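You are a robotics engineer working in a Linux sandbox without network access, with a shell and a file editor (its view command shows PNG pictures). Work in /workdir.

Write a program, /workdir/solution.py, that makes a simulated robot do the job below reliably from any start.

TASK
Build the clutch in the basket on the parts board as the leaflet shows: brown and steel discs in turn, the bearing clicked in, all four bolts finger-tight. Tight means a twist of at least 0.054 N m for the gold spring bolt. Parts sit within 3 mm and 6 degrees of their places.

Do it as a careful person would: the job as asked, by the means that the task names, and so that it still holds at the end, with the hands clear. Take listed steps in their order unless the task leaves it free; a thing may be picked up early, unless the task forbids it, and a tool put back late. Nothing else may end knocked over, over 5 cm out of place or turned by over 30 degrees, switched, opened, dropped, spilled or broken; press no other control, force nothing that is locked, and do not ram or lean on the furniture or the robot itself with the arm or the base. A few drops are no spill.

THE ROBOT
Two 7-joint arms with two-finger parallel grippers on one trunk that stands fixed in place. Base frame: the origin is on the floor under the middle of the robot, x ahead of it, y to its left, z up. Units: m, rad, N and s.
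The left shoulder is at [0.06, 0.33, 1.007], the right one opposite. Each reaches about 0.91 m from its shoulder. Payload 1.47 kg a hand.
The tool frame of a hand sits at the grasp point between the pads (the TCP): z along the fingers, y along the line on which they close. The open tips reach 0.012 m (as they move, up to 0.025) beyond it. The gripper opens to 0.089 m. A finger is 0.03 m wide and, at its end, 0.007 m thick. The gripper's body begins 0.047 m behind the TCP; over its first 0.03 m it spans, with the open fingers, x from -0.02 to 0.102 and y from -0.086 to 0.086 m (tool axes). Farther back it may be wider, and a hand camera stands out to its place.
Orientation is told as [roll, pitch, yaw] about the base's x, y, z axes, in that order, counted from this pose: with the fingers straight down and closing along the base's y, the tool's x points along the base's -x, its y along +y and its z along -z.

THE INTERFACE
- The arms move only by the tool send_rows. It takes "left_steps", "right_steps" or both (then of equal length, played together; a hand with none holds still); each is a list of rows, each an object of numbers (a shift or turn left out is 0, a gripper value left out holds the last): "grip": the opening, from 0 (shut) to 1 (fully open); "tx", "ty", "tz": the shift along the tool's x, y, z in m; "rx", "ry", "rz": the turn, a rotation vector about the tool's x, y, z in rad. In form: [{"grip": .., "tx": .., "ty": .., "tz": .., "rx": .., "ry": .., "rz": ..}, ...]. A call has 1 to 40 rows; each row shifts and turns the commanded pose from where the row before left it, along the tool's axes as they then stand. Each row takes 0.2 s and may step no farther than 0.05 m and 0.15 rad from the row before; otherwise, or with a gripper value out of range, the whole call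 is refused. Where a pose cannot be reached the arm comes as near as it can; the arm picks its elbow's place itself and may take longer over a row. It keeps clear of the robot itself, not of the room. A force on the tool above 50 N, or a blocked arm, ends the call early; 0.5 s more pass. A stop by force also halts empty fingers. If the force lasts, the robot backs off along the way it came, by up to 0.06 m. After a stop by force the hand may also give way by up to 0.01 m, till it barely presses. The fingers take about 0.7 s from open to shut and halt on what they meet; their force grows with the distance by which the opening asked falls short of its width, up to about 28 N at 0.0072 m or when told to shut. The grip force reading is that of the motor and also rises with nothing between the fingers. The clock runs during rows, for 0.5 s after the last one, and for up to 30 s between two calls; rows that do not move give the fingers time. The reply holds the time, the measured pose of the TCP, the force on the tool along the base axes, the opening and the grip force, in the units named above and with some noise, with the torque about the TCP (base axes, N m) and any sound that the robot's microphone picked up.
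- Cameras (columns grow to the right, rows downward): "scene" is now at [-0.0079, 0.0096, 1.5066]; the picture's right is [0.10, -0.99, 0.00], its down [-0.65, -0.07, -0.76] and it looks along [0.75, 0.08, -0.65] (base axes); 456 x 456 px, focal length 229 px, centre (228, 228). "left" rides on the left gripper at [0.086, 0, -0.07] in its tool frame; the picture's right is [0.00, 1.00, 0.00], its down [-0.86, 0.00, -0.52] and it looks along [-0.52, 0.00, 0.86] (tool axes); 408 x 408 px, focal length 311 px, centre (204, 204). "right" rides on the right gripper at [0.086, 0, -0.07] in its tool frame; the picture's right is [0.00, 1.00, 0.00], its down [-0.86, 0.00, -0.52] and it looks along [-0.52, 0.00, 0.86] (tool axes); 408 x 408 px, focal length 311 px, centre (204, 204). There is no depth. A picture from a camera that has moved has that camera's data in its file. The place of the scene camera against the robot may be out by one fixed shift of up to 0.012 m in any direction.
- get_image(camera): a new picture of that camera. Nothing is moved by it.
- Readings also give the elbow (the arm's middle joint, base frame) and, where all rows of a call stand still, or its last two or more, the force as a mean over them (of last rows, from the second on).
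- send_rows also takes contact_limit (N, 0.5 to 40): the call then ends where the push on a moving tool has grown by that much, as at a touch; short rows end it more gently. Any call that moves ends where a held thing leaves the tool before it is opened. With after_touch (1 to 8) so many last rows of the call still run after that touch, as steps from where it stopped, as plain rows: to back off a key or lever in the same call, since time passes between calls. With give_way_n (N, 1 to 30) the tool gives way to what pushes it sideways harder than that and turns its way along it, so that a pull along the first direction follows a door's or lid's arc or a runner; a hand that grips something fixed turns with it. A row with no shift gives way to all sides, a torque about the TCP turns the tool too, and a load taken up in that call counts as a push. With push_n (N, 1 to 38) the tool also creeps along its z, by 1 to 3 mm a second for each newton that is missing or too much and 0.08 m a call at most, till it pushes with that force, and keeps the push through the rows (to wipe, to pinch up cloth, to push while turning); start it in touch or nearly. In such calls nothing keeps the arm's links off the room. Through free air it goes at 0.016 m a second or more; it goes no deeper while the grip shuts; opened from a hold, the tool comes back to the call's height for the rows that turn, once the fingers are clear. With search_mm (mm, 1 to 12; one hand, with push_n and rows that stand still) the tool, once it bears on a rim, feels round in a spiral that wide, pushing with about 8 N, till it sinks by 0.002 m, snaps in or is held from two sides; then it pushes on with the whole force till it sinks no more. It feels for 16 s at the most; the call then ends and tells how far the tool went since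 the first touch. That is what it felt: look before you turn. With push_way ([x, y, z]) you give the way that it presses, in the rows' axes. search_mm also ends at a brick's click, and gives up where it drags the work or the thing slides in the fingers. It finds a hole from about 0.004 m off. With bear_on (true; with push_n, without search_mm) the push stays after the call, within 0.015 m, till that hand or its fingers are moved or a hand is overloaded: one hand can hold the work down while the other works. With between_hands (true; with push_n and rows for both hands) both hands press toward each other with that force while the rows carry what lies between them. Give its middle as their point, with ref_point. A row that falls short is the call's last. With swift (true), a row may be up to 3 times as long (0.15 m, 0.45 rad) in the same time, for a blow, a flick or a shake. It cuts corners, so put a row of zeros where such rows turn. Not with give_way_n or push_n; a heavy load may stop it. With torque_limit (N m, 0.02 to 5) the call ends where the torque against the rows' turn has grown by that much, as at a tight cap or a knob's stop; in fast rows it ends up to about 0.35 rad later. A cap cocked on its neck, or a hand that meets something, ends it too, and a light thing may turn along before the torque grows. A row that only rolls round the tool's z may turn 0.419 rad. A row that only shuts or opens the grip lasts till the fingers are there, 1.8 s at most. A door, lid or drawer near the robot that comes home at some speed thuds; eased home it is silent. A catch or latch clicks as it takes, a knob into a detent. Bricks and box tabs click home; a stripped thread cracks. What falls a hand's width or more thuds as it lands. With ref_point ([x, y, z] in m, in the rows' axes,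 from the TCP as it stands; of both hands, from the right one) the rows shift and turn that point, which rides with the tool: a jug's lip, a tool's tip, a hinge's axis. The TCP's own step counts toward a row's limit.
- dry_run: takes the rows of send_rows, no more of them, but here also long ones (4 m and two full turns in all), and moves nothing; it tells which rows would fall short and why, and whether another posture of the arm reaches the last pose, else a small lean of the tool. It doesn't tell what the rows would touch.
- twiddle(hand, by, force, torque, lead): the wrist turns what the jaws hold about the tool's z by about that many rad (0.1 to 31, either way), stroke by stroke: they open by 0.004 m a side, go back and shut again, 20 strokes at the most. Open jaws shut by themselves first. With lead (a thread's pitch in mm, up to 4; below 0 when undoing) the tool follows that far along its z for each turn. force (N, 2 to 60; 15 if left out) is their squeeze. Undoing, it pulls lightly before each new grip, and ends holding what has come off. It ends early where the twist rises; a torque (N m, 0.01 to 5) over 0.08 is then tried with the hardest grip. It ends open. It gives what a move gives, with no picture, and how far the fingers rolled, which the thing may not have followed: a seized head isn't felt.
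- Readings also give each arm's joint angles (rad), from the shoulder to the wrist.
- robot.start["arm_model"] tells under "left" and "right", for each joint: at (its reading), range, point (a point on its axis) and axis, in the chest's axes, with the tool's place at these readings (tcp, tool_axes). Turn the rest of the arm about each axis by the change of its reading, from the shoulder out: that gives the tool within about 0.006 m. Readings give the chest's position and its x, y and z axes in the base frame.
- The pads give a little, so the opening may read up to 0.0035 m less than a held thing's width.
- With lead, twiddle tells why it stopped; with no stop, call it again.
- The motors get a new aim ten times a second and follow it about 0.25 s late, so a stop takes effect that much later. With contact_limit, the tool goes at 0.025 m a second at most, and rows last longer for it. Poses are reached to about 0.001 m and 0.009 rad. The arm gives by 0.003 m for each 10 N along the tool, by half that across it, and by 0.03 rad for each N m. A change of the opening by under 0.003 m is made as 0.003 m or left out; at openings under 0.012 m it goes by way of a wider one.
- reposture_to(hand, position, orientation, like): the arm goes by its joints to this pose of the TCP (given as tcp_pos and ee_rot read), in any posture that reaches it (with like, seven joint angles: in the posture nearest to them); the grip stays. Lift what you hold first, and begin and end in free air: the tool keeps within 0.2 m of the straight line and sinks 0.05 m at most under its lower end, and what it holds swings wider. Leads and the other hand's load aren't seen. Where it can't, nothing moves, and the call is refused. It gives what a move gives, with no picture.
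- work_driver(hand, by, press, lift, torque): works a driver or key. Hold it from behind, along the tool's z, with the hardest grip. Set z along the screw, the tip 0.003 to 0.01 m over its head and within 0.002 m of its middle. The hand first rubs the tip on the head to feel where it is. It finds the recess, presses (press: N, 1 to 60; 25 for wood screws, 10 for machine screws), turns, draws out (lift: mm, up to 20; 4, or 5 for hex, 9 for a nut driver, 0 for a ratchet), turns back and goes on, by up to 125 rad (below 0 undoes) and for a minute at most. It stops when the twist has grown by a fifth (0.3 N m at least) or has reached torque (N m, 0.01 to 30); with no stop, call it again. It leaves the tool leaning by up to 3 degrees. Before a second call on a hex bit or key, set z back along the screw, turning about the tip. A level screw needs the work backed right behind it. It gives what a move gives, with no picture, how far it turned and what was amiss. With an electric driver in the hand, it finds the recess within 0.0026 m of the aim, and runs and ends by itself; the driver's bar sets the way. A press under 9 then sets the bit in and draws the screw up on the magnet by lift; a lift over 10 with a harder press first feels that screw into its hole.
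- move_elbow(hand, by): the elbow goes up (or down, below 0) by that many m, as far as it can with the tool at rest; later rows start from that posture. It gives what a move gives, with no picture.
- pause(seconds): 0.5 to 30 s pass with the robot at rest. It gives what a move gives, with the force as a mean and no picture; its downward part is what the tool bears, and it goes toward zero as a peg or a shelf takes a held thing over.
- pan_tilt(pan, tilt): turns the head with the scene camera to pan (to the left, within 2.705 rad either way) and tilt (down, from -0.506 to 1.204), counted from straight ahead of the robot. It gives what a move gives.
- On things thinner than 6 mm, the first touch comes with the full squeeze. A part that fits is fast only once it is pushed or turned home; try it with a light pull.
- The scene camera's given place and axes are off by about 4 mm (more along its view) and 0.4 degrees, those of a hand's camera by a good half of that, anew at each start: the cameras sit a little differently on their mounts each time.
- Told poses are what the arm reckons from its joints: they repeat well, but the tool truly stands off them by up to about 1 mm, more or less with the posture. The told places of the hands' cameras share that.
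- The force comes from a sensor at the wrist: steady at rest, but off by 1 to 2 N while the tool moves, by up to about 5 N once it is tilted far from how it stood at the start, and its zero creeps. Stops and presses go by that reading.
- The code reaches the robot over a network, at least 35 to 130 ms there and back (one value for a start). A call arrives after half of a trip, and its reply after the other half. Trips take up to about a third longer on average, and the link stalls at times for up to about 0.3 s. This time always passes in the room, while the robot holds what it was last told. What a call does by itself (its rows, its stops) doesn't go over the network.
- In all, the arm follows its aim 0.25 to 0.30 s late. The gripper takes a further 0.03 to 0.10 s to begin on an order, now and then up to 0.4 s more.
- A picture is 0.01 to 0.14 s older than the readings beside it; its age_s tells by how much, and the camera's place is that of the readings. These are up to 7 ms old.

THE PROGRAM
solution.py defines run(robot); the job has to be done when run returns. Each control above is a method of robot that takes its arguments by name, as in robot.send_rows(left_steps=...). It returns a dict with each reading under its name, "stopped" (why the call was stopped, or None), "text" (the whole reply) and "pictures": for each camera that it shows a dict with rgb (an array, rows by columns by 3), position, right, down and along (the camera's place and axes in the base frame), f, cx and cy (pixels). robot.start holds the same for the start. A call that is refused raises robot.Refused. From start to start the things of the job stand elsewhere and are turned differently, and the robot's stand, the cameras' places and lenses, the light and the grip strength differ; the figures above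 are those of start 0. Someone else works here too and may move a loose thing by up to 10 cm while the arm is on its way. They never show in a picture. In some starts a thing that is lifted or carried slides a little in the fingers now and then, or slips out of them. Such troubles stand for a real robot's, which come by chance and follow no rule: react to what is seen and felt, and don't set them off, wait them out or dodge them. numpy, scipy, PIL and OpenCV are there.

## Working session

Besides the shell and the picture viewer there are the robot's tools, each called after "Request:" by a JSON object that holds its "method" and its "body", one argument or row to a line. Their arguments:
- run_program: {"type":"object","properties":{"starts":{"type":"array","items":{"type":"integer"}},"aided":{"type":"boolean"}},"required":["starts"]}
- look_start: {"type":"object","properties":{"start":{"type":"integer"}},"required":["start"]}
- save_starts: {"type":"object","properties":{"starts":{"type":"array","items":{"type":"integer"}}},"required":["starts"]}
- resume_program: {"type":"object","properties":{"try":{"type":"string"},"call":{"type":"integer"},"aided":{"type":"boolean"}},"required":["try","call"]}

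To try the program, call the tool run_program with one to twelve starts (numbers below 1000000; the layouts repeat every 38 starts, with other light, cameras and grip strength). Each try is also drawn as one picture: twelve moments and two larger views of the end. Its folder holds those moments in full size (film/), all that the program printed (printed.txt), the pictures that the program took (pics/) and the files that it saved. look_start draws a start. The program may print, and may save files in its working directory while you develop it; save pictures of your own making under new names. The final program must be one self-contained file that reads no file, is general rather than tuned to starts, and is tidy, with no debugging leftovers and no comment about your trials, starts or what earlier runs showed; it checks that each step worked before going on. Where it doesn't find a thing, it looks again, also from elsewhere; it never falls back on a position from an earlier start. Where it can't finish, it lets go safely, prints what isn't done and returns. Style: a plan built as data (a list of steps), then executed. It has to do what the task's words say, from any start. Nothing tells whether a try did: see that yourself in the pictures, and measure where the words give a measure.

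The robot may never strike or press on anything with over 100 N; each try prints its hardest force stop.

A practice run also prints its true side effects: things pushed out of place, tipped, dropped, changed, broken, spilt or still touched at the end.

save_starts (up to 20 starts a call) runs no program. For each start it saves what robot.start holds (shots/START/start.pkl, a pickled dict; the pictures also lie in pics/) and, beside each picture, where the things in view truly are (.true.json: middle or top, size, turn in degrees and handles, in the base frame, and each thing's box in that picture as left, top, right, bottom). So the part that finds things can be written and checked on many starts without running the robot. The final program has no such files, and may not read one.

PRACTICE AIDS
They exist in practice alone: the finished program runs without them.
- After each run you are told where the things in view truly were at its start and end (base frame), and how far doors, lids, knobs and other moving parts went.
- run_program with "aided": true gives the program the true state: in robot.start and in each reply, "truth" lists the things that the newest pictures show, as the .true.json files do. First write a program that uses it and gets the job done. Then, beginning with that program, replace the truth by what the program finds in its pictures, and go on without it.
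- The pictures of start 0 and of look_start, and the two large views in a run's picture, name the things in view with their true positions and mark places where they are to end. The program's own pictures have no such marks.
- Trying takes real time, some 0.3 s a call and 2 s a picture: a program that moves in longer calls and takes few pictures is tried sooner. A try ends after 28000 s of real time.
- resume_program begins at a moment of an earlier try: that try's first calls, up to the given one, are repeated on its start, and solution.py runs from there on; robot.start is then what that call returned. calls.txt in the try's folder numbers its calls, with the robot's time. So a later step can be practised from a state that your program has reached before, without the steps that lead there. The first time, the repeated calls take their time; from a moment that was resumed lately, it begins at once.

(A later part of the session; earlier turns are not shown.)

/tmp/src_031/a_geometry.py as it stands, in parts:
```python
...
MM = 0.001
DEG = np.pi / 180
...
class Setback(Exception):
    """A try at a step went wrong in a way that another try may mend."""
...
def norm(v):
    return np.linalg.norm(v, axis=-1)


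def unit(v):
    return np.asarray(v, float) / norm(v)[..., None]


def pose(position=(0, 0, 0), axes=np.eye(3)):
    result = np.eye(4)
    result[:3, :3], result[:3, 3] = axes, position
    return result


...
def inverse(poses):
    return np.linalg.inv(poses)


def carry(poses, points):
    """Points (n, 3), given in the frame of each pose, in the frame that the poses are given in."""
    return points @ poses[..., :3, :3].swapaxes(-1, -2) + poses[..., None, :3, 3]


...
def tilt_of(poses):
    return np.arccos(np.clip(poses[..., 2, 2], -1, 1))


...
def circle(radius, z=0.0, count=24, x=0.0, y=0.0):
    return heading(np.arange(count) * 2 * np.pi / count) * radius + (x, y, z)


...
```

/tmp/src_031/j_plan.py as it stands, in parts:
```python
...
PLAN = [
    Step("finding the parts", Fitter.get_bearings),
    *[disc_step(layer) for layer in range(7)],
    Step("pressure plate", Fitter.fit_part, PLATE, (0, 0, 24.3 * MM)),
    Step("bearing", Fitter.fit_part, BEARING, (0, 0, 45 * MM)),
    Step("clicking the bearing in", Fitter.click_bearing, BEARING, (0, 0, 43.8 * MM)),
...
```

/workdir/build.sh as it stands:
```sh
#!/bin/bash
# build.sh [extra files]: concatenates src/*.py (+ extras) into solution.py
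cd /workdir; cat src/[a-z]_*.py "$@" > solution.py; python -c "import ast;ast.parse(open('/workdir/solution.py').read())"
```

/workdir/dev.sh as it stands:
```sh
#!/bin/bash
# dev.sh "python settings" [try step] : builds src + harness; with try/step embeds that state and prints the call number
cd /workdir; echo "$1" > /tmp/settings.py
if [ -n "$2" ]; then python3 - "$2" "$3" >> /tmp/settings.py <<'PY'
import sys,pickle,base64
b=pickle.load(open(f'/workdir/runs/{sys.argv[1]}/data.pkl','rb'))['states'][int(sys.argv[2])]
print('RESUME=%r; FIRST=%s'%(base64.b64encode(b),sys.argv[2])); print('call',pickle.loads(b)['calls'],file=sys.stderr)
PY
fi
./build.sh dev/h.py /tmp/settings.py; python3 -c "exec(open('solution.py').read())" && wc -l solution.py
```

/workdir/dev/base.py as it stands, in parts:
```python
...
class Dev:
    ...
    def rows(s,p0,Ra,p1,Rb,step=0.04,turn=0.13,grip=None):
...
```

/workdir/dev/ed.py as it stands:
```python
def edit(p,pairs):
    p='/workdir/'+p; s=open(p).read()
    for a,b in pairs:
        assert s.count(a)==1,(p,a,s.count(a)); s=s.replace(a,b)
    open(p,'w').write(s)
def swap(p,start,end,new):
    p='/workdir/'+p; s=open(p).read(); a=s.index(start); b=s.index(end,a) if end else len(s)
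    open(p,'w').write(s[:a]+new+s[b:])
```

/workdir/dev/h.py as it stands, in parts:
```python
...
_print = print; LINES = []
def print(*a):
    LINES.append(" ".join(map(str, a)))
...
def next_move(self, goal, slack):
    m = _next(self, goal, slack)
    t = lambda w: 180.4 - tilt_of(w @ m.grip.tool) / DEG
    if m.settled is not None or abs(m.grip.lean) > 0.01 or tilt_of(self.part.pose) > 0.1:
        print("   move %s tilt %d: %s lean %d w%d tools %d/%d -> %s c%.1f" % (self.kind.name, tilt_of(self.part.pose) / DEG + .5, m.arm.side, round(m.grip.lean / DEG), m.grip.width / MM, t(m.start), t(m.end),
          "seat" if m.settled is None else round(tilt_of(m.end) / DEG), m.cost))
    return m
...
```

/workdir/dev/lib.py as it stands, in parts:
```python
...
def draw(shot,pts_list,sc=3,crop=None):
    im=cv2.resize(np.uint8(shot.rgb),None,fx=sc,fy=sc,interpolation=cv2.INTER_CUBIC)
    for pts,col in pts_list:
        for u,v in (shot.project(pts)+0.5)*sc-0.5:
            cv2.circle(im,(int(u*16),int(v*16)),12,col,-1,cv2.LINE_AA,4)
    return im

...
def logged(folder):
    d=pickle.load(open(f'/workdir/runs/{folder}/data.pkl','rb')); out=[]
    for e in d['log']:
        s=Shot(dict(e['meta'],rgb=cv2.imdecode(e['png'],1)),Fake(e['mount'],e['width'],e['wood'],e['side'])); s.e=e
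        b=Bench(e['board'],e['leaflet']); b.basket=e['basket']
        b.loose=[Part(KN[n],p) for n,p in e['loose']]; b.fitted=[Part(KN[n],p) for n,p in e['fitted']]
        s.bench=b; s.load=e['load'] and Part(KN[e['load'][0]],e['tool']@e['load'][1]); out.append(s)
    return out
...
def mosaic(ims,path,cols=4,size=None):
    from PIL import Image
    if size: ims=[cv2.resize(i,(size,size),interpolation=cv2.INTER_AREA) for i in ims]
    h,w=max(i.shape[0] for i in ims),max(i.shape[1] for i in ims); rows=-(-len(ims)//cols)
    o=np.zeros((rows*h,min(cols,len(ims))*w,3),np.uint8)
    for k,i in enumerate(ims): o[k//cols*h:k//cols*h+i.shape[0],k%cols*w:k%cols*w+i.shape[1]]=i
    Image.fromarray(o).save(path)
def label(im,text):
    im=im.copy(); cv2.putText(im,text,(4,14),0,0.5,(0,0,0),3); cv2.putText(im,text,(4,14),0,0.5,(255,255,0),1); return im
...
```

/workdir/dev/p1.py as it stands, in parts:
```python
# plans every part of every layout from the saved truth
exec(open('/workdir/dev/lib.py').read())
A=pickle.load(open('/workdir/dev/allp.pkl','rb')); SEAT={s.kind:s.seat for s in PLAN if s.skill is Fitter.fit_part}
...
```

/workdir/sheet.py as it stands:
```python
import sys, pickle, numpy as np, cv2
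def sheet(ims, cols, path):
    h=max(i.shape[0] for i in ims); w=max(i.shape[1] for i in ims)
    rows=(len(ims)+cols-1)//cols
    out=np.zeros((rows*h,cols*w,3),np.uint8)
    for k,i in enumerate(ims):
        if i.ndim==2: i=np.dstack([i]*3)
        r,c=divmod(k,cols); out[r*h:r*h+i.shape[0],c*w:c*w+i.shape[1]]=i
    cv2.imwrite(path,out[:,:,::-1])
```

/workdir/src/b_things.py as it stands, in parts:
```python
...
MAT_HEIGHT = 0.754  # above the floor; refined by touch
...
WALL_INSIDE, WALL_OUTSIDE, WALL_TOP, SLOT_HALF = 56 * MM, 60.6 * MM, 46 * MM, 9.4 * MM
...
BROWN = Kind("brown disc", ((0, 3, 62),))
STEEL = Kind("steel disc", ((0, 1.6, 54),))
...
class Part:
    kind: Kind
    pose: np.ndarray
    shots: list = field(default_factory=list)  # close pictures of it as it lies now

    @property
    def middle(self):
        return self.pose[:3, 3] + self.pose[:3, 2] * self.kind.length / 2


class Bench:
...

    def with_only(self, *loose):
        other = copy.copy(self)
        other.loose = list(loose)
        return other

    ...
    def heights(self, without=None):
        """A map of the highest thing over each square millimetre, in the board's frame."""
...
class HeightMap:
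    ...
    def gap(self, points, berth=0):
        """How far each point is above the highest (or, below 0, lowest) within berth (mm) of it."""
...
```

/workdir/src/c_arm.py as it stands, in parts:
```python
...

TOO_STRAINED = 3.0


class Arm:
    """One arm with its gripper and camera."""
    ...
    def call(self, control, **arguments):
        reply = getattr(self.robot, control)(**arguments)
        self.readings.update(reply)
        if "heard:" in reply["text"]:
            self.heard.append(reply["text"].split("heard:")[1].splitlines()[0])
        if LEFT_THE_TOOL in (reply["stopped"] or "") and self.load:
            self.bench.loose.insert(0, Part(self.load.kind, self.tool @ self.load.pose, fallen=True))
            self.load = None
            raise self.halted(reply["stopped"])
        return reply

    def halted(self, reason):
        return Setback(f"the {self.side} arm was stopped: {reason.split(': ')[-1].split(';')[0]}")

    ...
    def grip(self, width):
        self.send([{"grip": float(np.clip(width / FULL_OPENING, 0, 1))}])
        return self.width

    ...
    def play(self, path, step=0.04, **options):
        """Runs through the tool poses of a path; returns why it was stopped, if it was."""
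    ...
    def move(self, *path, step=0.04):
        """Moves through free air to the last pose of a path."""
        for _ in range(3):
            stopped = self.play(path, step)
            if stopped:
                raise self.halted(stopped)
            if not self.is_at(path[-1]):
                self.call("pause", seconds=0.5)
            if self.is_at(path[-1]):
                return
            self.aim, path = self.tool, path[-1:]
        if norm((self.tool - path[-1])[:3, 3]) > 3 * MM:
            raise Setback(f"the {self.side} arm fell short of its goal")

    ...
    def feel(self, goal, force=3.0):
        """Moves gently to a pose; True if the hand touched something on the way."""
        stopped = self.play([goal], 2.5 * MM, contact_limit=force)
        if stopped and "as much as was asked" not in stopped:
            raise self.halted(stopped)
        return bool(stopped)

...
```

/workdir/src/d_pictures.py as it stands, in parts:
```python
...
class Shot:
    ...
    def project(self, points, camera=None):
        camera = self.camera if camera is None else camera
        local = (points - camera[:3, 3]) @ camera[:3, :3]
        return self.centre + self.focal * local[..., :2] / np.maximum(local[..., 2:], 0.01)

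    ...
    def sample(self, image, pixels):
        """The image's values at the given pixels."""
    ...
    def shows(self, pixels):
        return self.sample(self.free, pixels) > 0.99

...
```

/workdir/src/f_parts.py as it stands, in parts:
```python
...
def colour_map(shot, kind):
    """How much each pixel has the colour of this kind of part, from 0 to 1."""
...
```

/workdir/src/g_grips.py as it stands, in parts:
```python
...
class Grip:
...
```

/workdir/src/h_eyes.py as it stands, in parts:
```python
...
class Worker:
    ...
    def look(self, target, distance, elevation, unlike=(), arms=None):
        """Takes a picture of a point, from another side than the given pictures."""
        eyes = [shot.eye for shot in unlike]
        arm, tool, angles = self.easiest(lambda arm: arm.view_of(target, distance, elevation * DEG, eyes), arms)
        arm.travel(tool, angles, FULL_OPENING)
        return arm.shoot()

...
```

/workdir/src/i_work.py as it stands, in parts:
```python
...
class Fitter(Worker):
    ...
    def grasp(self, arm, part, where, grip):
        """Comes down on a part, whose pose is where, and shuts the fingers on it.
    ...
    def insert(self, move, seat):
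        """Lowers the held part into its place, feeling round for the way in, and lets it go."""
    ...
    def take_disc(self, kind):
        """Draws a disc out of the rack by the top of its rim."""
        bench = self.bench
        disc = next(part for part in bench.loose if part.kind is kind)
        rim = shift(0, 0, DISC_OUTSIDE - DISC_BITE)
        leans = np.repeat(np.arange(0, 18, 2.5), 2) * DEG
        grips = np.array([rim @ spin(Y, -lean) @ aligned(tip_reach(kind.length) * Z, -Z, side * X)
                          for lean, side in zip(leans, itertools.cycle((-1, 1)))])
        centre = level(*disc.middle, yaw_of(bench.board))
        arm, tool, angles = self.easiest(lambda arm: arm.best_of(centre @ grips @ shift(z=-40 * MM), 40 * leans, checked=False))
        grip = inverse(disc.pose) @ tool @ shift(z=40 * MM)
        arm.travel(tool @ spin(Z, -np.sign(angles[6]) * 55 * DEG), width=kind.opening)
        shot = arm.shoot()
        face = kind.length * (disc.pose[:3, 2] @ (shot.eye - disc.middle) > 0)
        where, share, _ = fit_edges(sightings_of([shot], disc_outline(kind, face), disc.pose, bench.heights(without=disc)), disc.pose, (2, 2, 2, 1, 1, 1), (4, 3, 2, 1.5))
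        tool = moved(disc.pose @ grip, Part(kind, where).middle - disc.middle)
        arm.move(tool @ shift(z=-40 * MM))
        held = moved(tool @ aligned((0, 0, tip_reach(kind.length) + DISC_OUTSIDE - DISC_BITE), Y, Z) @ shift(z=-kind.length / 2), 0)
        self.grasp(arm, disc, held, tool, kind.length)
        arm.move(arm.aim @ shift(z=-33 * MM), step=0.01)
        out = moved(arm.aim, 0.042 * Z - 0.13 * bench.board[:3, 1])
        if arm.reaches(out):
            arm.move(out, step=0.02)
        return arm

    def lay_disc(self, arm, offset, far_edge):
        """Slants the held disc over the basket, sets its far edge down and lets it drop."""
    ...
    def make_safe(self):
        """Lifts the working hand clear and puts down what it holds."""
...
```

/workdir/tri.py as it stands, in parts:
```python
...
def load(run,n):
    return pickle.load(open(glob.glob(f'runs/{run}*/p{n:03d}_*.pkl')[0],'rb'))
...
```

```bash
cd /workdir && cat > /tmp/e.py <<'E'
exec(open('/workdir/dev/ed.py').read())
edit('src/c_arm.py',[('''            self.bench.loose.insert(0, Part(self.load.kind, self.tool @ self.load.pose, fallen=True))
''','''            self.bench.note_lost(self.load.kind, Part(self.load.kind, self.tool @ self.load.pose).middle)
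'''),
('''            stopped = self.play(path, step)
            if stopped:
                raise self.halted(stopped)
''','''            stopped = self.play(path, step)
            if stopped and (LEFT_THE_TOOL not in stopped or len(path) > 3):
                raise self.halted(stopped)
'''),
('''        if stopped and "as much as was asked" not in stopped:
            raise self.halted(stopped)
''','''        if stopped and "as much as was asked" not in stopped:
            raise self.halted(stopped)
'''),
('''TOO_STRAINED = 3.0
''','''TOO_STRAINED = 3.0
LEFT_THE_TOOL = "the held thing left the tool"
''')])
edit('src/b_things.py',[('''    def with_only(self, *loose):''','''    def note_lost(self, kind, point):
        """Notes that a part lies somewhere under a point, in a way that isn't known yet."""
        below = point - self.heights().gap(point, -4) * Z
        self.loose.insert(0, Part(kind, pose(below), known=False))

    def with_only(self, *loose):'''),
('''    shots: list = field(default_factory=list)  # close pictures of it as it lies now
''','''    shots: list = field(default_factory=list)  # close pictures of it as it lies now
    known: bool = True  # whether the pose is more than a guess
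''')])
edit('dev/lib.py',[("s.bench=b; s.load","s.bench=s.arm.bench=b; s.load")])
edit('dev/h.py',[('''-> %s c%.1f" % (''','''-> %s" % ('''),('''t(m.start), t(m.end),
          "seat" if m.settled is None else round(tilt_of(m.end) / DEG), m.cost))''','''t(m.start), t(m.start if m.end is None else m.end),
          "ROUGH" if m.end is None else "seat" if m.settled is None else round(tilt_of(m.end) / DEG)))'''),
('if m.settled is not None or abs(m.grip.lean) > 0.01 or','if m.settled is not None or m.end is None or abs(m.grip.lean) > 0.3 or')])
E
python /tmp/e.py; cat > /tmp/m.py <<'E'
exec(open('/workdir/dev/lib.py').read())
def frac(s,z,room):
    ring=carry(s.bench.basket,np.vstack([circle(r*MM,z,90) for r in (48.5,50,51.5)]))
    sight=ring[:,None]+unit(s.eye-ring)[:,None]*np.arange(2,60,2)[:,None]*MM
    px=s.project(ring); ok=s.shows(px)&(room.gap(sight,1).min(1)>-0.7*MM)
    return s.sample(colour_map(s,BROWN),px[ok]).mean(),ok.mean()
for f in sorted(glob.glob('/workdir/runs/031_start*')):
    S=logged(f.split('/')[-1]); out={'wall':[],'brown':[],'steel':[],'ring':[]}
    for s in S:
        st=next(p for p in PLAN if p.name==s.e['step']); t=s.e['tag']
        b=s.bench.with_only(); b.fitted=[]
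        if st.kind in (BROWN,STEEL) and (t.startswith('hover_over') or t.startswith('fit_brown')):
            fr,ok=frac(s,st.seat[2]+st.kind.length,b.heights())
            out['steel' if st.kind is STEEL else 'wall' if t.startswith('hover') else 'brown'].append('%d'%(100*fr))
    print(f[-4:],' '.join(k+':'+','.join(v) for k,v in out.items() if v),round(ok,2))
E
python /tmp/m.py
```

```text
/tmp/m.py:6: RuntimeWarning: Mean of empty slice.
  return s.sample(colour_map(s,BROWN),px[ok]).mean(),ok.mean()
numpy/_core/_methods.py:144: RuntimeWarning: invalid value encountered in scalar divide
  ret = ret.dtype.type(ret / rcount)
Traceback (most recent call last):
  File "/tmp/m.py", line 14, in <module>
    out['steel' if st.kind is STEEL else 'wall' if t.startswith('hover') else 'brown'].append('%d'%(100*fr))
                                                                                              ~~~~^^~~~~~~~
ValueError: cannot convert float NaN to integer
```

```bash
cd /workdir && sed -i 's/room.gap(sight,1).min(1)>-0.7\*MM/np.where(sight[...,2]>s.bench.basket[2,3]+0.031,room.gap(sight),1).min(1)>-0.7*MM/' /tmp/m.py && python /tmp/m.py
```

```text
1140 wall:42,34,33,23 brown:50,56,64,71 steel:0,0,0 1.0
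1147 wall:41,14,13,16 brown:53,61,66,69 steel:0,0,0 1.0
1150 wall:21,28,34,17 brown:43,55,65,72 steel:0,0 1.0
1152 wall:21,17,35,46 brown:71,72,75,77 steel:0,0,0 1.0
1153 wall:20,17,37,37 brown:56,53,62,71 steel:0,0,0 1.0
1156 wall:23,16,32,41 brown:56,65,65,73 steel:0,0,0 1.0
1157 wall:20,16,33,39 brown:64,68,70,73 steel:0,0,0 1.0
1164 wall:22,18,34,45 brown:71,74,74,77 steel:0,0,0 1.0
1167 wall:21,26,15,44 brown:66,70,73,76 steel:0,0,0 1.0
1172 wall:47,19,36,23 brown:59,60,67,17 steel:0,0,0 1.0
1174 wall:22,16,16,42 brown:64,69,72,75 steel:0,0,0 1.0
1176 wall:22,17,35,42 brown:63,66,74,75 steel:0,0,0 1.0
```

```bash
cd /workdir && cat > /tmp/e.py <<'E'
exec(open('/workdir/dev/ed.py').read())
edit('src/i_work.py',[('''        self.grasp(arm, disc, held, tool, kind.length)
''','''        self.grasp(arm, disc, held, Grip(inverse(held) @ tool, kind.length, kind.opening))
''')])
E
python /tmp/e.py; cat > dev/x4.py <<'E'
# forced drops: opens the fingers after some rows of carrying, then takes pictures
DROP = dict(rows=None)
_send = Arm.send
def send(self, rows, **o):
    if DROP["rows"] is not None and self.load and "grip" not in rows[0]:
        if DROP["rows"] < len(rows):
            n = DROP["rows"]; rows = [dict(r) for r in rows[:n + 2]]; rows[n]["grip"] = 0.16; DROP["rows"] = None
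            _send(self, rows); self.aim = self.tool
            if self.load: self.bench.note_lost(self.load.kind, Part(self.load.kind, self.tool @ self.load.pose).middle); self.load = None
            raise Setback("forced drop")
        DROP["rows"] -= len(rows)
    return _send(self, rows, **o)
Arm.send = send
def discs(f):
    return [(t["name"][:5], np.round(carry(inverse(f.bench.board), np.array([t["centre"]]))[0] / MM).astype(int).tolist(), t["tilt"]) for t in TRUTH["now"] if "disc" in t["name"]]
_attempt = attempt
def attempt(f, step):
    if step.kind not in (BROWN, STEEL): return _attempt(f, step)
    rng = np.random.default_rng(int(f.readings["left_joint angles"][0] * 1e4) % 9999); n = DROP["rows"] = int(rng.choice([1, 2, 3, 4, 5, 6, 8, 10, 13, 17]))
    try: f.lay_disc(f.take_disc(step.kind), 0.0, (51.6 * MM, 0, WALL_TOP + 3.5 * MM))
    except Setback as e:
        f.make_safe(); lost = f.bench.loose.pop(0); p = lost.middle; p[2] = MAT_HEIGHT + 0.03; shots = []
        for el in 72, 58, 58: shots.append(f.look(p, 0.30, el, shots))
        odd = [d for d in discs(f) if not (abs(d[1][1] - 208) < 4 and d[2] > 85 and d[1][2] > 45) and not any(norm(np.subtract(d[1], o)) < 5 for o in DROP.setdefault("seen", []))]
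        DROP["seen"] += [d[1] for d in odd]
        _print(step.kind.name[:5], n, str(e)[:12], np.round(carry(inverse(f.bench.board), p[None])[0][:2] / MM), odd)
    return True
E
./dev.sh "$(cat dev/x4.py); LAST=4" 2>&1 | tail -1; ./dev.sh "$(cat dev/x4.py)
LAST=4"
```

```text
2099 solution.py
2100 solution.py
```

Request:
{"method": "run_program", "body": {
  "starts": [2,3,7,10,12,16,20,24],
  "aided": true
}}

```text
start 2: the program ran to its end; ended at 305 s after 196 calls; force stops 0; side effects: none; picture: runs/032_start2/film.png
truly, at the start (base frame, m): brown friction disc middle [0.407, 0.248, 0.81], turned -90.0 degrees; steel clutch disc middle [0.551, 0.248, 0.805], turned -90.0 degrees; brown friction disc middle [0.443, 0.248, 0.81], turned -90.0 degrees; steel clutch disc middle [0.587, 0.248, 0.805], turned -90.0 degrees; brown friction disc middle [0.479, 0.248, 0.81], turned -90.0 degrees; steel clutch disc middle [0.623, 0.248, 0.805], turned -90.0 degrees; brown friction disc middle [0.515, 0.248, 0.81], turned -90.0 degrees; four-cup pressure plate middle [0.585, -0.14, 0.765], turned -90.0 degrees; red clutch spring middle [0.385, -0.159, 0.766], turned -63.0 degrees; red clutch spring middle [0.67, -0.098, 0.754], turned -12.0 degrees; red clutch spring middle [0.464, -0.182, 0.766], turned -179.0 degrees; red clutch spring middle [0.564, -0.33, 0.754], turned 23.0 degrees; black lifter pin middle [0.481, -0.309, 0.761], turned 10.0 degrees; gold spring bolt middle [0.395, 0.034, 0.763], turned 127.0 degrees; gold spring bolt middle [0.72, -0.24, 0.751], turned 67.0 degrees; gold spring bolt middle [0.517, -0.061, 0.763], turned -166.0 degrees
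truly, at the end (base frame, m): brown friction disc middle [0.407, 0.248, 0.81], turned -90.0 degrees; steel clutch disc middle [0.552, 0.249, 0.805], turned -90.0 degrees; brown friction disc middle [0.443, 0.248, 0.81], turned -90.0 degrees; steel clutch disc middle [0.613, 0.221, 0.822], turned -26.0 degrees; brown friction disc middle [0.479, 0.247, 0.81], turned -90.0 degrees; steel clutch disc middle [0.623, 0.248, 0.805], turned -90.0 degrees; brown friction disc middle [0.517, 0.24, 0.812], turned -88.0 degrees; four-cup pressure plate middle [0.585, -0.14, 0.765], turned -90.0 degrees; red clutch spring middle [0.385, -0.159, 0.766], turned -63.0 degrees; red clutch spring middle [0.464, -0.182, 0.766], turned -179.0 degrees; blue release bearing middle [0.391, -0.315, 0.752], turned 69.0 degrees
brown 5 forced drop [ -9. 152.] [('brown', [-8, 201, 58], 87)]
steel 4 forced drop [ 26. 172.] []
brown 2 forced drop [-44. 209.] []
steel 6 forced drop [ 63. 134.] [('steel', [88, 182, 68], 58)]
4 steel disc 2  c195 t297  -97.7 g1.5 |

start 3: the program ran to its end; ended at 165 s after 105 calls; force stops 0; side effects: none; picture: runs/032_start3/film.png
truly, at the start (base frame, m): brown friction disc middle [0.457, 0.198, 0.81], turned -90.0 degrees; steel clutch disc middle [0.601, 0.198, 0.805], turned -90.0 degrees; brown friction disc middle [0.493, 0.198, 0.81], turned -90.0 degrees; steel clutch disc middle [0.637, 0.198, 0.805], turned -90.0 degrees; brown friction disc middle [0.529, 0.198, 0.81], turned -90.0 degrees; steel clutch disc middle [0.673, 0.198, 0.805], turned -90.0 degrees; brown friction disc middle [0.565, 0.198, 0.81], turned -90.0 degrees; four-cup pressure plate middle [0.676, -0.181, 0.765], turned -80.0 degrees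; red clutch spring middle [0.471, -0.062, 0.766], turned 154.0 degrees; red clutch spring middle [0.476, -0.111, 0.766], turned 130.0 degrees; red clutch spring middle [0.699, -0.069, 0.766], turned -150.0 degrees; red clutch spring middle [0.676, -0.31, 0.766], turned -85.0 degrees; black lifter pin middle [0.582, -0.319, 0.761], turned -180.0 degrees; gold spring bolt middle [0.409, -0.121, 0.751], turned 103.0 degrees; gold spring bolt middle [0.432, -0.278, 0.763], turned -177.0 degrees; gold spring bolt middle [0.444, -0.008, 0.763], turned -9.0 degrees
truly, at the end (base frame, m): brown friction disc middle [0.457, 0.198, 0.81], turned -90.0 degrees; steel clutch disc middle [0.601, 0.198, 0.805], turned -90.0 degrees; brown friction disc middle [0.493, 0.198, 0.81], turned -90.0 degrees; steel clutch disc middle [0.637, 0.198, 0.805], turned -90.0 degrees; brown friction disc middle [0.529, 0.198, 0.81], turned -90.0 degrees; steel clutch disc middle [0.673, 0.198, 0.805], turned -90.0 degrees; brown friction disc middle [0.561, 0.199, 0.816], turned -92.0 degrees; four-cup pressure plate middle [0.676, -0.181, 0.765], turned -80.0 degrees; clutch basket with hub middle [0.575, -0.01, 0.782], turned -90.0 degrees; clutch parts board middle [0.565, -0.04, 0.758], turned -90.0 degrees; clutch leaflet middle [0.881, -0.018, 0.873], turned -98.0 degrees
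n run
    ok = attempt(f, step)
  File "solution.py", line 2097, in attempt
    DROP["seen"] += [d[1] for d in odd]
    ~~~~^^^^^^^^
KeyError: 'seen'

start 7: the program ran to its end; ended at 302 s after 188 calls; force stops 0; side effects: none; picture: runs/032_start7/film.png
truly, at the start (base frame, m): brown friction disc middle [0.607, 0.298, 0.81], turned -90.0 degrees; steel clutch disc middle [0.751, 0.298, 0.805], turned -90.0 degrees; brown friction disc middle [0.643, 0.298, 0.81], turned -90.0 degrees; steel clutch disc middle [0.787, 0.298, 0.805], turned -90.0 degrees; brown friction disc middle [0.679, 0.298, 0.81], turned -90.0 degrees; steel clutch disc middle [0.823, 0.298, 0.805], turned -90.0 degrees; brown friction disc middle [0.715, 0.298, 0.81], turned -90.0 degrees; four-cup pressure plate middle [0.785, -0.09, 0.765], turned -90.0 degrees; red clutch spring middle [0.604, -0.082, 0.766], turned -169.0 degrees; red clutch spring middle [0.576, -0.042, 0.766], turned -98.0 degrees; red clutch spring middle [0.598, 0.066, 0.766], turned -34.0 degrees; red clutch spring middle [0.878, -0.216, 0.754], turned -43.0 degrees; black lifter pin middle [0.655, -0.241, 0.761], turned -143.0 degrees; gold spring bolt middle [0.663, -0.016, 0.763], turned 77.0 degrees; gold spring bolt middle [0.73, -0.178, 0.763], turned -138.0 degrees; gold spring bolt middle [0.611, -0.016, 0.763], turned 78.0 degrees
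truly, at the end (base frame, m): brown friction disc middle [0.607, 0.298, 0.81], turned -90.0 degrees; steel clutch disc middle [0.75, 0.299, 0.805], turned -90.0 degrees; brown friction disc middle [0.643, 0.298, 0.81], turned -90.0 degrees; steel clutch disc middle [0.761, 0.293, 0.823], turned -103.0 degrees; brown friction disc middle [0.679, 0.298, 0.81], turned -90.0 degrees; steel clutch disc middle [0.823, 0.298, 0.805], turned -90.0 degrees; brown friction disc middle [0.715, 0.291, 0.812], turned -90.0 degrees; four-cup pressure plate middle [0.785, -0.09, 0.765], turned -90.0 degrees; red clutch spring middle [0.576, -0.042, 0.766], turned -98.0 degrees
brown 5 forced drop [ -8. 153.] [('brown', [-9, 201, 58], 90)]
steel 1 forced drop [ 28. 209.] []
brown 2 forced drop [-44. 209.] []
steel 8 forced drop [ 39. 187.] [('steel', [37, 202, 69], 119)]
4 steel disc 2  c185 t296  -98.2 g2.1 |

start 10: the program ran to its end; ended at 174 s after 107 calls; force stops 0; side effects: none; picture: runs/032_start10/film.png
truly, at the start (base frame, m): brown friction disc middle [0.254, 0.534, 0.81], turned -45.0 degrees; steel clutch disc middle [0.356, 0.636, 0.805], turned -45.0 degrees; brown friction disc middle [0.279, 0.559, 0.81], turned -45.0 degrees; steel clutch disc middle [0.381, 0.661, 0.805], turned -45.0 degrees; brown friction disc middle [0.305, 0.585, 0.81], turned -45.0 degrees; steel clutch disc middle [0.407, 0.687, 0.805], turned -45.0 degrees; brown friction disc middle [0.33, 0.61, 0.81], turned -45.0 degrees; four-cup pressure plate middle [0.654, 0.385, 0.765], turned -45.0 degrees; red clutch spring middle [0.56, 0.607, 0.749], turned -41.0 degrees; red clutch spring middle [0.701, 0.311, 0.766], turned 9.0 degrees; red clutch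 spring middle [0.408, 0.306, 0.754], turned 86.0 degrees; red clutch spring middle [0.712, 0.227, 0.766], turned 45.0 degrees; black lifter pin middle [0.804, 0.32, 0.761], turned 72.0 degrees; gold spring bolt middle [0.681, 0.473, 0.751], turned -163.0 degrees; gold spring bolt middle [0.631, 0.244, 0.763], turned 140.0 degrees; gold spring bolt middle [0.465, 0.253, 0.751], turned 162.0 degrees
truly, at the end (base frame, m): brown friction disc middle [0.254, 0.534, 0.81], turned -45.0 degrees; steel clutch disc middle [0.356, 0.636, 0.805], turned -45.0 degrees; brown friction disc middle [0.279, 0.559, 0.81], turned -45.0 degrees; steel clutch disc middle [0.381, 0.661, 0.805], turned -45.0 degrees; brown friction disc middle [0.305, 0.585, 0.81], turned -45.0 degrees; steel clutch disc middle [0.407, 0.687, 0.805], turned -45.0 degrees; brown friction disc middle [0.33, 0.61, 0.81], turned -45.0 degrees; four-cup pressure plate middle [0.654, 0.385, 0.765], turned -45.0 degrees; red clutch spring middle [0.56, 0.607, 0.749], turned -41.0 degrees; red clutch spring middle [0.701, 0.311, 0.766], turned 9.0 degrees; red clutch spring middle [0.408, 0.306, 0.754], turned 86.0 degrees; gold spring bolt middle [0.681, 0.473, 0.751], turned -163.0 degrees; gold spring bolt middle [0.631, 0.244, 0.763], turned 140.0 degrees; clutch parts board middle [0.499, 0.442, 0.758], turned -45.0 degrees; clutch basket with hub middle [0.484, 0.47, 0.782], turned -45.0 degrees; clutch leaflet middle [0.68, 0.723, 0.873], turned -59.0 degrees
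n run
    ok = attempt(f, step)
  File "solution.py", line 2097, in attempt
    DROP["seen"] += [d[1] for d in odd]
    ~~~~^^^^^^^^
KeyError: 'seen'

start 12: the program ran to its end; ended at 156 s after 103 calls; force stops 0; side effects: none; picture: runs/032_start12/film.png
truly, at the start (base frame, m): brown friction disc middle [0.407, 0.248, 0.81], turned -90.0 degrees; steel clutch disc middle [0.551, 0.248, 0.805], turned -90.0 degrees; brown friction disc middle [0.443, 0.248, 0.81], turned -90.0 degrees; steel clutch disc middle [0.587, 0.248, 0.805], turned -90.0 degrees; brown friction disc middle [0.479, 0.248, 0.81], turned -90.0 degrees; steel clutch disc middle [0.623, 0.248, 0.805], turned -90.0 degrees; brown friction disc middle [0.515, 0.248, 0.81], turned -90.0 degrees; four-cup pressure plate middle [0.551, -0.13, 0.765], turned 175.0 degrees; red clutch spring middle [0.682, 0.121, 0.749], turned 90.0 degrees; red clutch spring middle [0.346, -0.092, 0.754], turned 4.0 degrees; red clutch spring middle [0.352, 0.033, 0.754], turned 179.0 degrees; red clutch spring middle [0.402, -0.319, 0.754], turned 32.0 degrees; black lifter pin middle [0.575, -0.295, 0.761], turned -124.0 degrees; gold spring bolt middle [0.431, -0.012, 0.763], turned -49.0 degrees; gold spring bolt middle [0.68, -0.195, 0.751], turned -26.0 degrees; gold spring bolt middle [0.335, -0.029, 0.751], turned -123.0 degrees
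truly, at the end (base frame, m): brown friction disc middle [0.407, 0.248, 0.81], turned -90.0 degrees; steel clutch disc middle [0.551, 0.248, 0.805], turned -90.0 degrees; brown friction disc middle [0.443, 0.248, 0.81], turned -90.0 degrees; steel clutch disc middle [0.587, 0.248, 0.805], turned -90.0 degrees; brown friction disc middle [0.479, 0.248, 0.81], turned -90.0 degrees; steel clutch disc middle [0.623, 0.248, 0.805], turned -90.0 degrees; brown friction disc middle [0.515, 0.248, 0.81], turned -90.0 degrees; four-cup pressure plate middle [0.551, -0.13, 0.765], turned 175.0 degrees; red clutch spring middle [0.682, 0.121, 0.749], turned 90.0 degrees; red clutch spring middle [0.352, 0.033, 0.754], turned 179.0 degrees; red clutch spring middle [0.402, -0.319, 0.754], turned 32.0 degrees; clutch basket with hub middle [0.525, 0.04, 0.782], turned -90.0 degrees; clutch parts board middle [0.515, 0.01, 0.758], turned -90.0 degrees; clutch leaflet middle [0.821, -0.015, 0.873], turned -86.0 degrees
n run
    ok = attempt(f, step)
  File "solution.py", line 2097, in attempt
    DROP["seen"] += [d[1] for d in odd]
    ~~~~^^^^^^^^
KeyError: 'seen'

start 16: the program ran to its end; ended at 274 s after 193 calls; force stops 0; side effects: none; picture: runs/032_start16/film.png
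truly, at the start (base frame, m): brown friction disc middle [0.457, 0.248, 0.81], turned -90.0 degrees; steel clutch disc middle [0.601, 0.248, 0.805], turned -90.0 degrees; brown friction disc middle [0.493, 0.248, 0.81], turned -90.0 degrees; steel clutch disc middle [0.637, 0.248, 0.805], turned -90.0 degrees; brown friction disc middle [0.529, 0.248, 0.81], turned -90.0 degrees; steel clutch disc middle [0.673, 0.248, 0.805], turned -90.0 degrees; brown friction disc middle [0.565, 0.248, 0.81], turned -90.0 degrees; four-cup pressure plate middle [0.635, -0.14, 0.765], turned -90.0 degrees; red clutch spring middle [0.745, -0.233, 0.754], turned -104.0 degrees; red clutch spring middle [0.442, -0.136, 0.766], turned 25.0 degrees; red clutch spring middle [0.501, -0.072, 0.766], turned 43.0 degrees; red clutch spring middle [0.402, -0.317, 0.754], turned 146.0 degrees; black lifter pin middle [0.578, -0.348, 0.749], turned 24.0 degrees; gold spring bolt middle [0.7, 0.112, 0.763], turned 163.0 degrees; gold spring bolt middle [0.43, -0.199, 0.763], turned -109.0 degrees; gold spring bolt middle [0.588, -0.233, 0.763], turned -71.0 degrees
truly, at the end (base frame, m): brown friction disc middle [0.457, 0.248, 0.81], turned -90.0 degrees; steel clutch disc middle [0.601, 0.249, 0.805], turned -90.0 degrees; brown friction disc middle [0.493, 0.248, 0.81], turned -90.0 degrees; steel clutch disc middle [0.637, 0.248, 0.805], turned -90.0 degrees; brown friction disc middle [0.529, 0.249, 0.81], turned -90.0 degrees; steel clutch disc middle [0.673, 0.248, 0.805], turned -90.0 degrees; brown friction disc middle [0.565, 0.24, 0.812], turned -91.0 degrees; four-cup pressure plate middle [0.635, -0.14, 0.765], turned -90.0 degrees; red clutch spring middle [0.442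, -0.136, 0.766], turned 25.0 degrees; red clutch spring middle [0.402, -0.317, 0.754], turned 146.0 degrees; gold spring bolt middle [0.7, 0.112, 0.763], turned 163.0 degrees
brown 5 forced drop [-10. 151.] [('brown', [-12, 200, 58], 91)]
steel 4 forced drop [ 25. 172.] []
brown 6 forced drop [-46. 133.] []
steel 2 forced drop [ 61. 209.] []
4 steel disc 2  c190 t268  -97.2 g1.6 |

start 20: the program ran to its end; ended at 312 s after 196 calls; force stops 0; side effects: none; picture: runs/032_start20/film.png
truly, at the start (base frame, m): brown friction disc middle [0.507, 0.298, 0.81], turned -90.0 degrees; steel clutch disc middle [0.651, 0.298, 0.805], turned -90.0 degrees; brown friction disc middle [0.543, 0.298, 0.81], turned -90.0 degrees; steel clutch disc middle [0.687, 0.298, 0.805], turned -90.0 degrees; brown friction disc middle [0.579, 0.298, 0.81], turned -90.0 degrees; steel clutch disc middle [0.723, 0.298, 0.805], turned -90.0 degrees; brown friction disc middle [0.615, 0.298, 0.81], turned -90.0 degrees; four-cup pressure plate middle [0.693, -0.096, 0.765], turned 16.0 degrees; red clutch spring middle [0.482, 0.041, 0.766], turned 8.0 degrees; red clutch spring middle [0.518, 0.036, 0.766], turned 1.0 degrees; red clutch spring middle [0.517, -0.276, 0.754], turned 72.0 degrees; black lifter pin middle [0.627, -0.22, 0.761], turned -57.0 degrees; gold spring bolt middle [0.449, -0.043, 0.751], turned -2.0 degrees; gold spring bolt middle [0.761, 0.049, 0.751], turned 79.0 degrees; gold spring bolt middle [0.532, 0.127, 0.763], turned -46.0 degrees; gold spring bolt middle [0.752, -0.198, 0.763], turned 64.0 degrees
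truly, at the end (base frame, m): brown friction disc middle [0.507, 0.298, 0.81], turned -90.0 degrees; steel clutch disc middle [0.647, 0.211, 0.782], turned 160.0 degrees; brown friction disc middle [0.543, 0.298, 0.81], turned -90.0 degrees; steel clutch disc middle [0.687, 0.298, 0.805], turned -90.0 degrees; brown friction disc middle [0.579, 0.297, 0.81], turned -90.0 degrees; steel clutch disc middle [0.723, 0.298, 0.805], turned -90.0 degrees; brown friction disc middle [0.613, 0.297, 0.813], turned -92.0 degrees; four-cup pressure plate middle [0.693, -0.096, 0.765], turned 16.0 degrees
brown 5 forced drop [ -7. 153.] [('brown', [-9, 199, 59], 90)]
steel 17 forced drop [ 4. 80.] [('steel', [23, 120, 29], 148)]
brown 3 forced drop [-44. 206.] []
steel 1 forced drop [ 63. 208.] []
4 steel disc 2  c195 t307  -97.9 g1.7 |

start 24: the program ran to its end; ended at 306 s after 202 calls; force stops 0; side effects: none; picture: runs/032_start24/film.png
truly, at the start (base frame, m): brown friction disc middle [0.507, 0.398, 0.81], turned -90.0 degrees; steel clutch disc middle [0.651, 0.398, 0.805], turned -90.0 degrees; brown friction disc middle [0.543, 0.398, 0.81], turned -90.0 degrees; steel clutch disc middle [0.687, 0.398, 0.805], turned -90.0 degrees; brown friction disc middle [0.579, 0.398, 0.81], turned -90.0 degrees; steel clutch disc middle [0.723, 0.398, 0.805], turned -90.0 degrees; brown friction disc middle [0.615, 0.398, 0.81], turned -90.0 degrees; four-cup pressure plate middle [0.672, -0.008, 0.765], turned 87.0 degrees; red clutch spring middle [0.56, 0.076, 0.766], turned -172.0 degrees; red clutch spring middle [0.452, -0.059, 0.749], turned 89.0 degrees; red clutch spring middle [0.59, -0.052, 0.766], turned -90.0 degrees; red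 clutch spring middle [0.653, -0.177, 0.754], turned 48.0 degrees; black lifter pin middle [0.797, -0.137, 0.749], turned 170.0 degrees; gold spring bolt middle [0.453, 0.144, 0.751], turned -93.0 degrees; gold spring bolt middle [0.516, 0.097, 0.763], turned -33.0 degrees; gold spring bolt middle [0.5, -0.157, 0.763], turned 38.0 degrees
truly, at the end (base frame, m): brown friction disc middle [0.507, 0.398, 0.81], turned -90.0 degrees; steel clutch disc middle [0.65, 0.399, 0.805], turned -90.0 degrees; brown friction disc middle [0.542, 0.398, 0.81], turned -91.0 degrees; steel clutch disc middle [0.665, 0.378, 0.824], turned -95.0 degrees; brown friction disc middle [0.587, 0.315, 0.787], turned -162.0 degrees; steel clutch disc middle [0.723, 0.398, 0.805], turned -90.0 degrees; brown friction disc middle [0.61, 0.285, 0.782], turned -116.0 degrees; four-cup pressure plate middle [0.672, -0.008, 0.765], turned 87.0 degrees
brown 17 forced drop [-32.  85.] [('brown', [-11, 96, 26], 28)]
steel 3 forced drop [ 27. 208.] []
brown 8 forced drop [-45.  96.] [('brown', [-38, 125, 33], 169)]
steel 5 forced drop [ 62. 153.] [('steel', [40, 188, 70], 115)]
4 steel disc 2  c199 t299  -97.5 g1.7 |
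```

```bash
cd /workdir && cat > /tmp/m.py <<'E'
exec(open('/workdir/dev/lib.py').read())
ims=[]
for f,step in (('032_start2','steel disc 2'),('032_start20','steel disc 1'),('032_start24','brown disc 2')):
    S=[s for s in logged(f) if s.e['step']==step and s.e['tag'].startswith('look')]; ims+=[label(draw(s,[],1),f[4:]) for s in S]
mosaic(ims,'/tmp/v.png',3)
E
python /tmp/m.py
```

```text
(no output)
```

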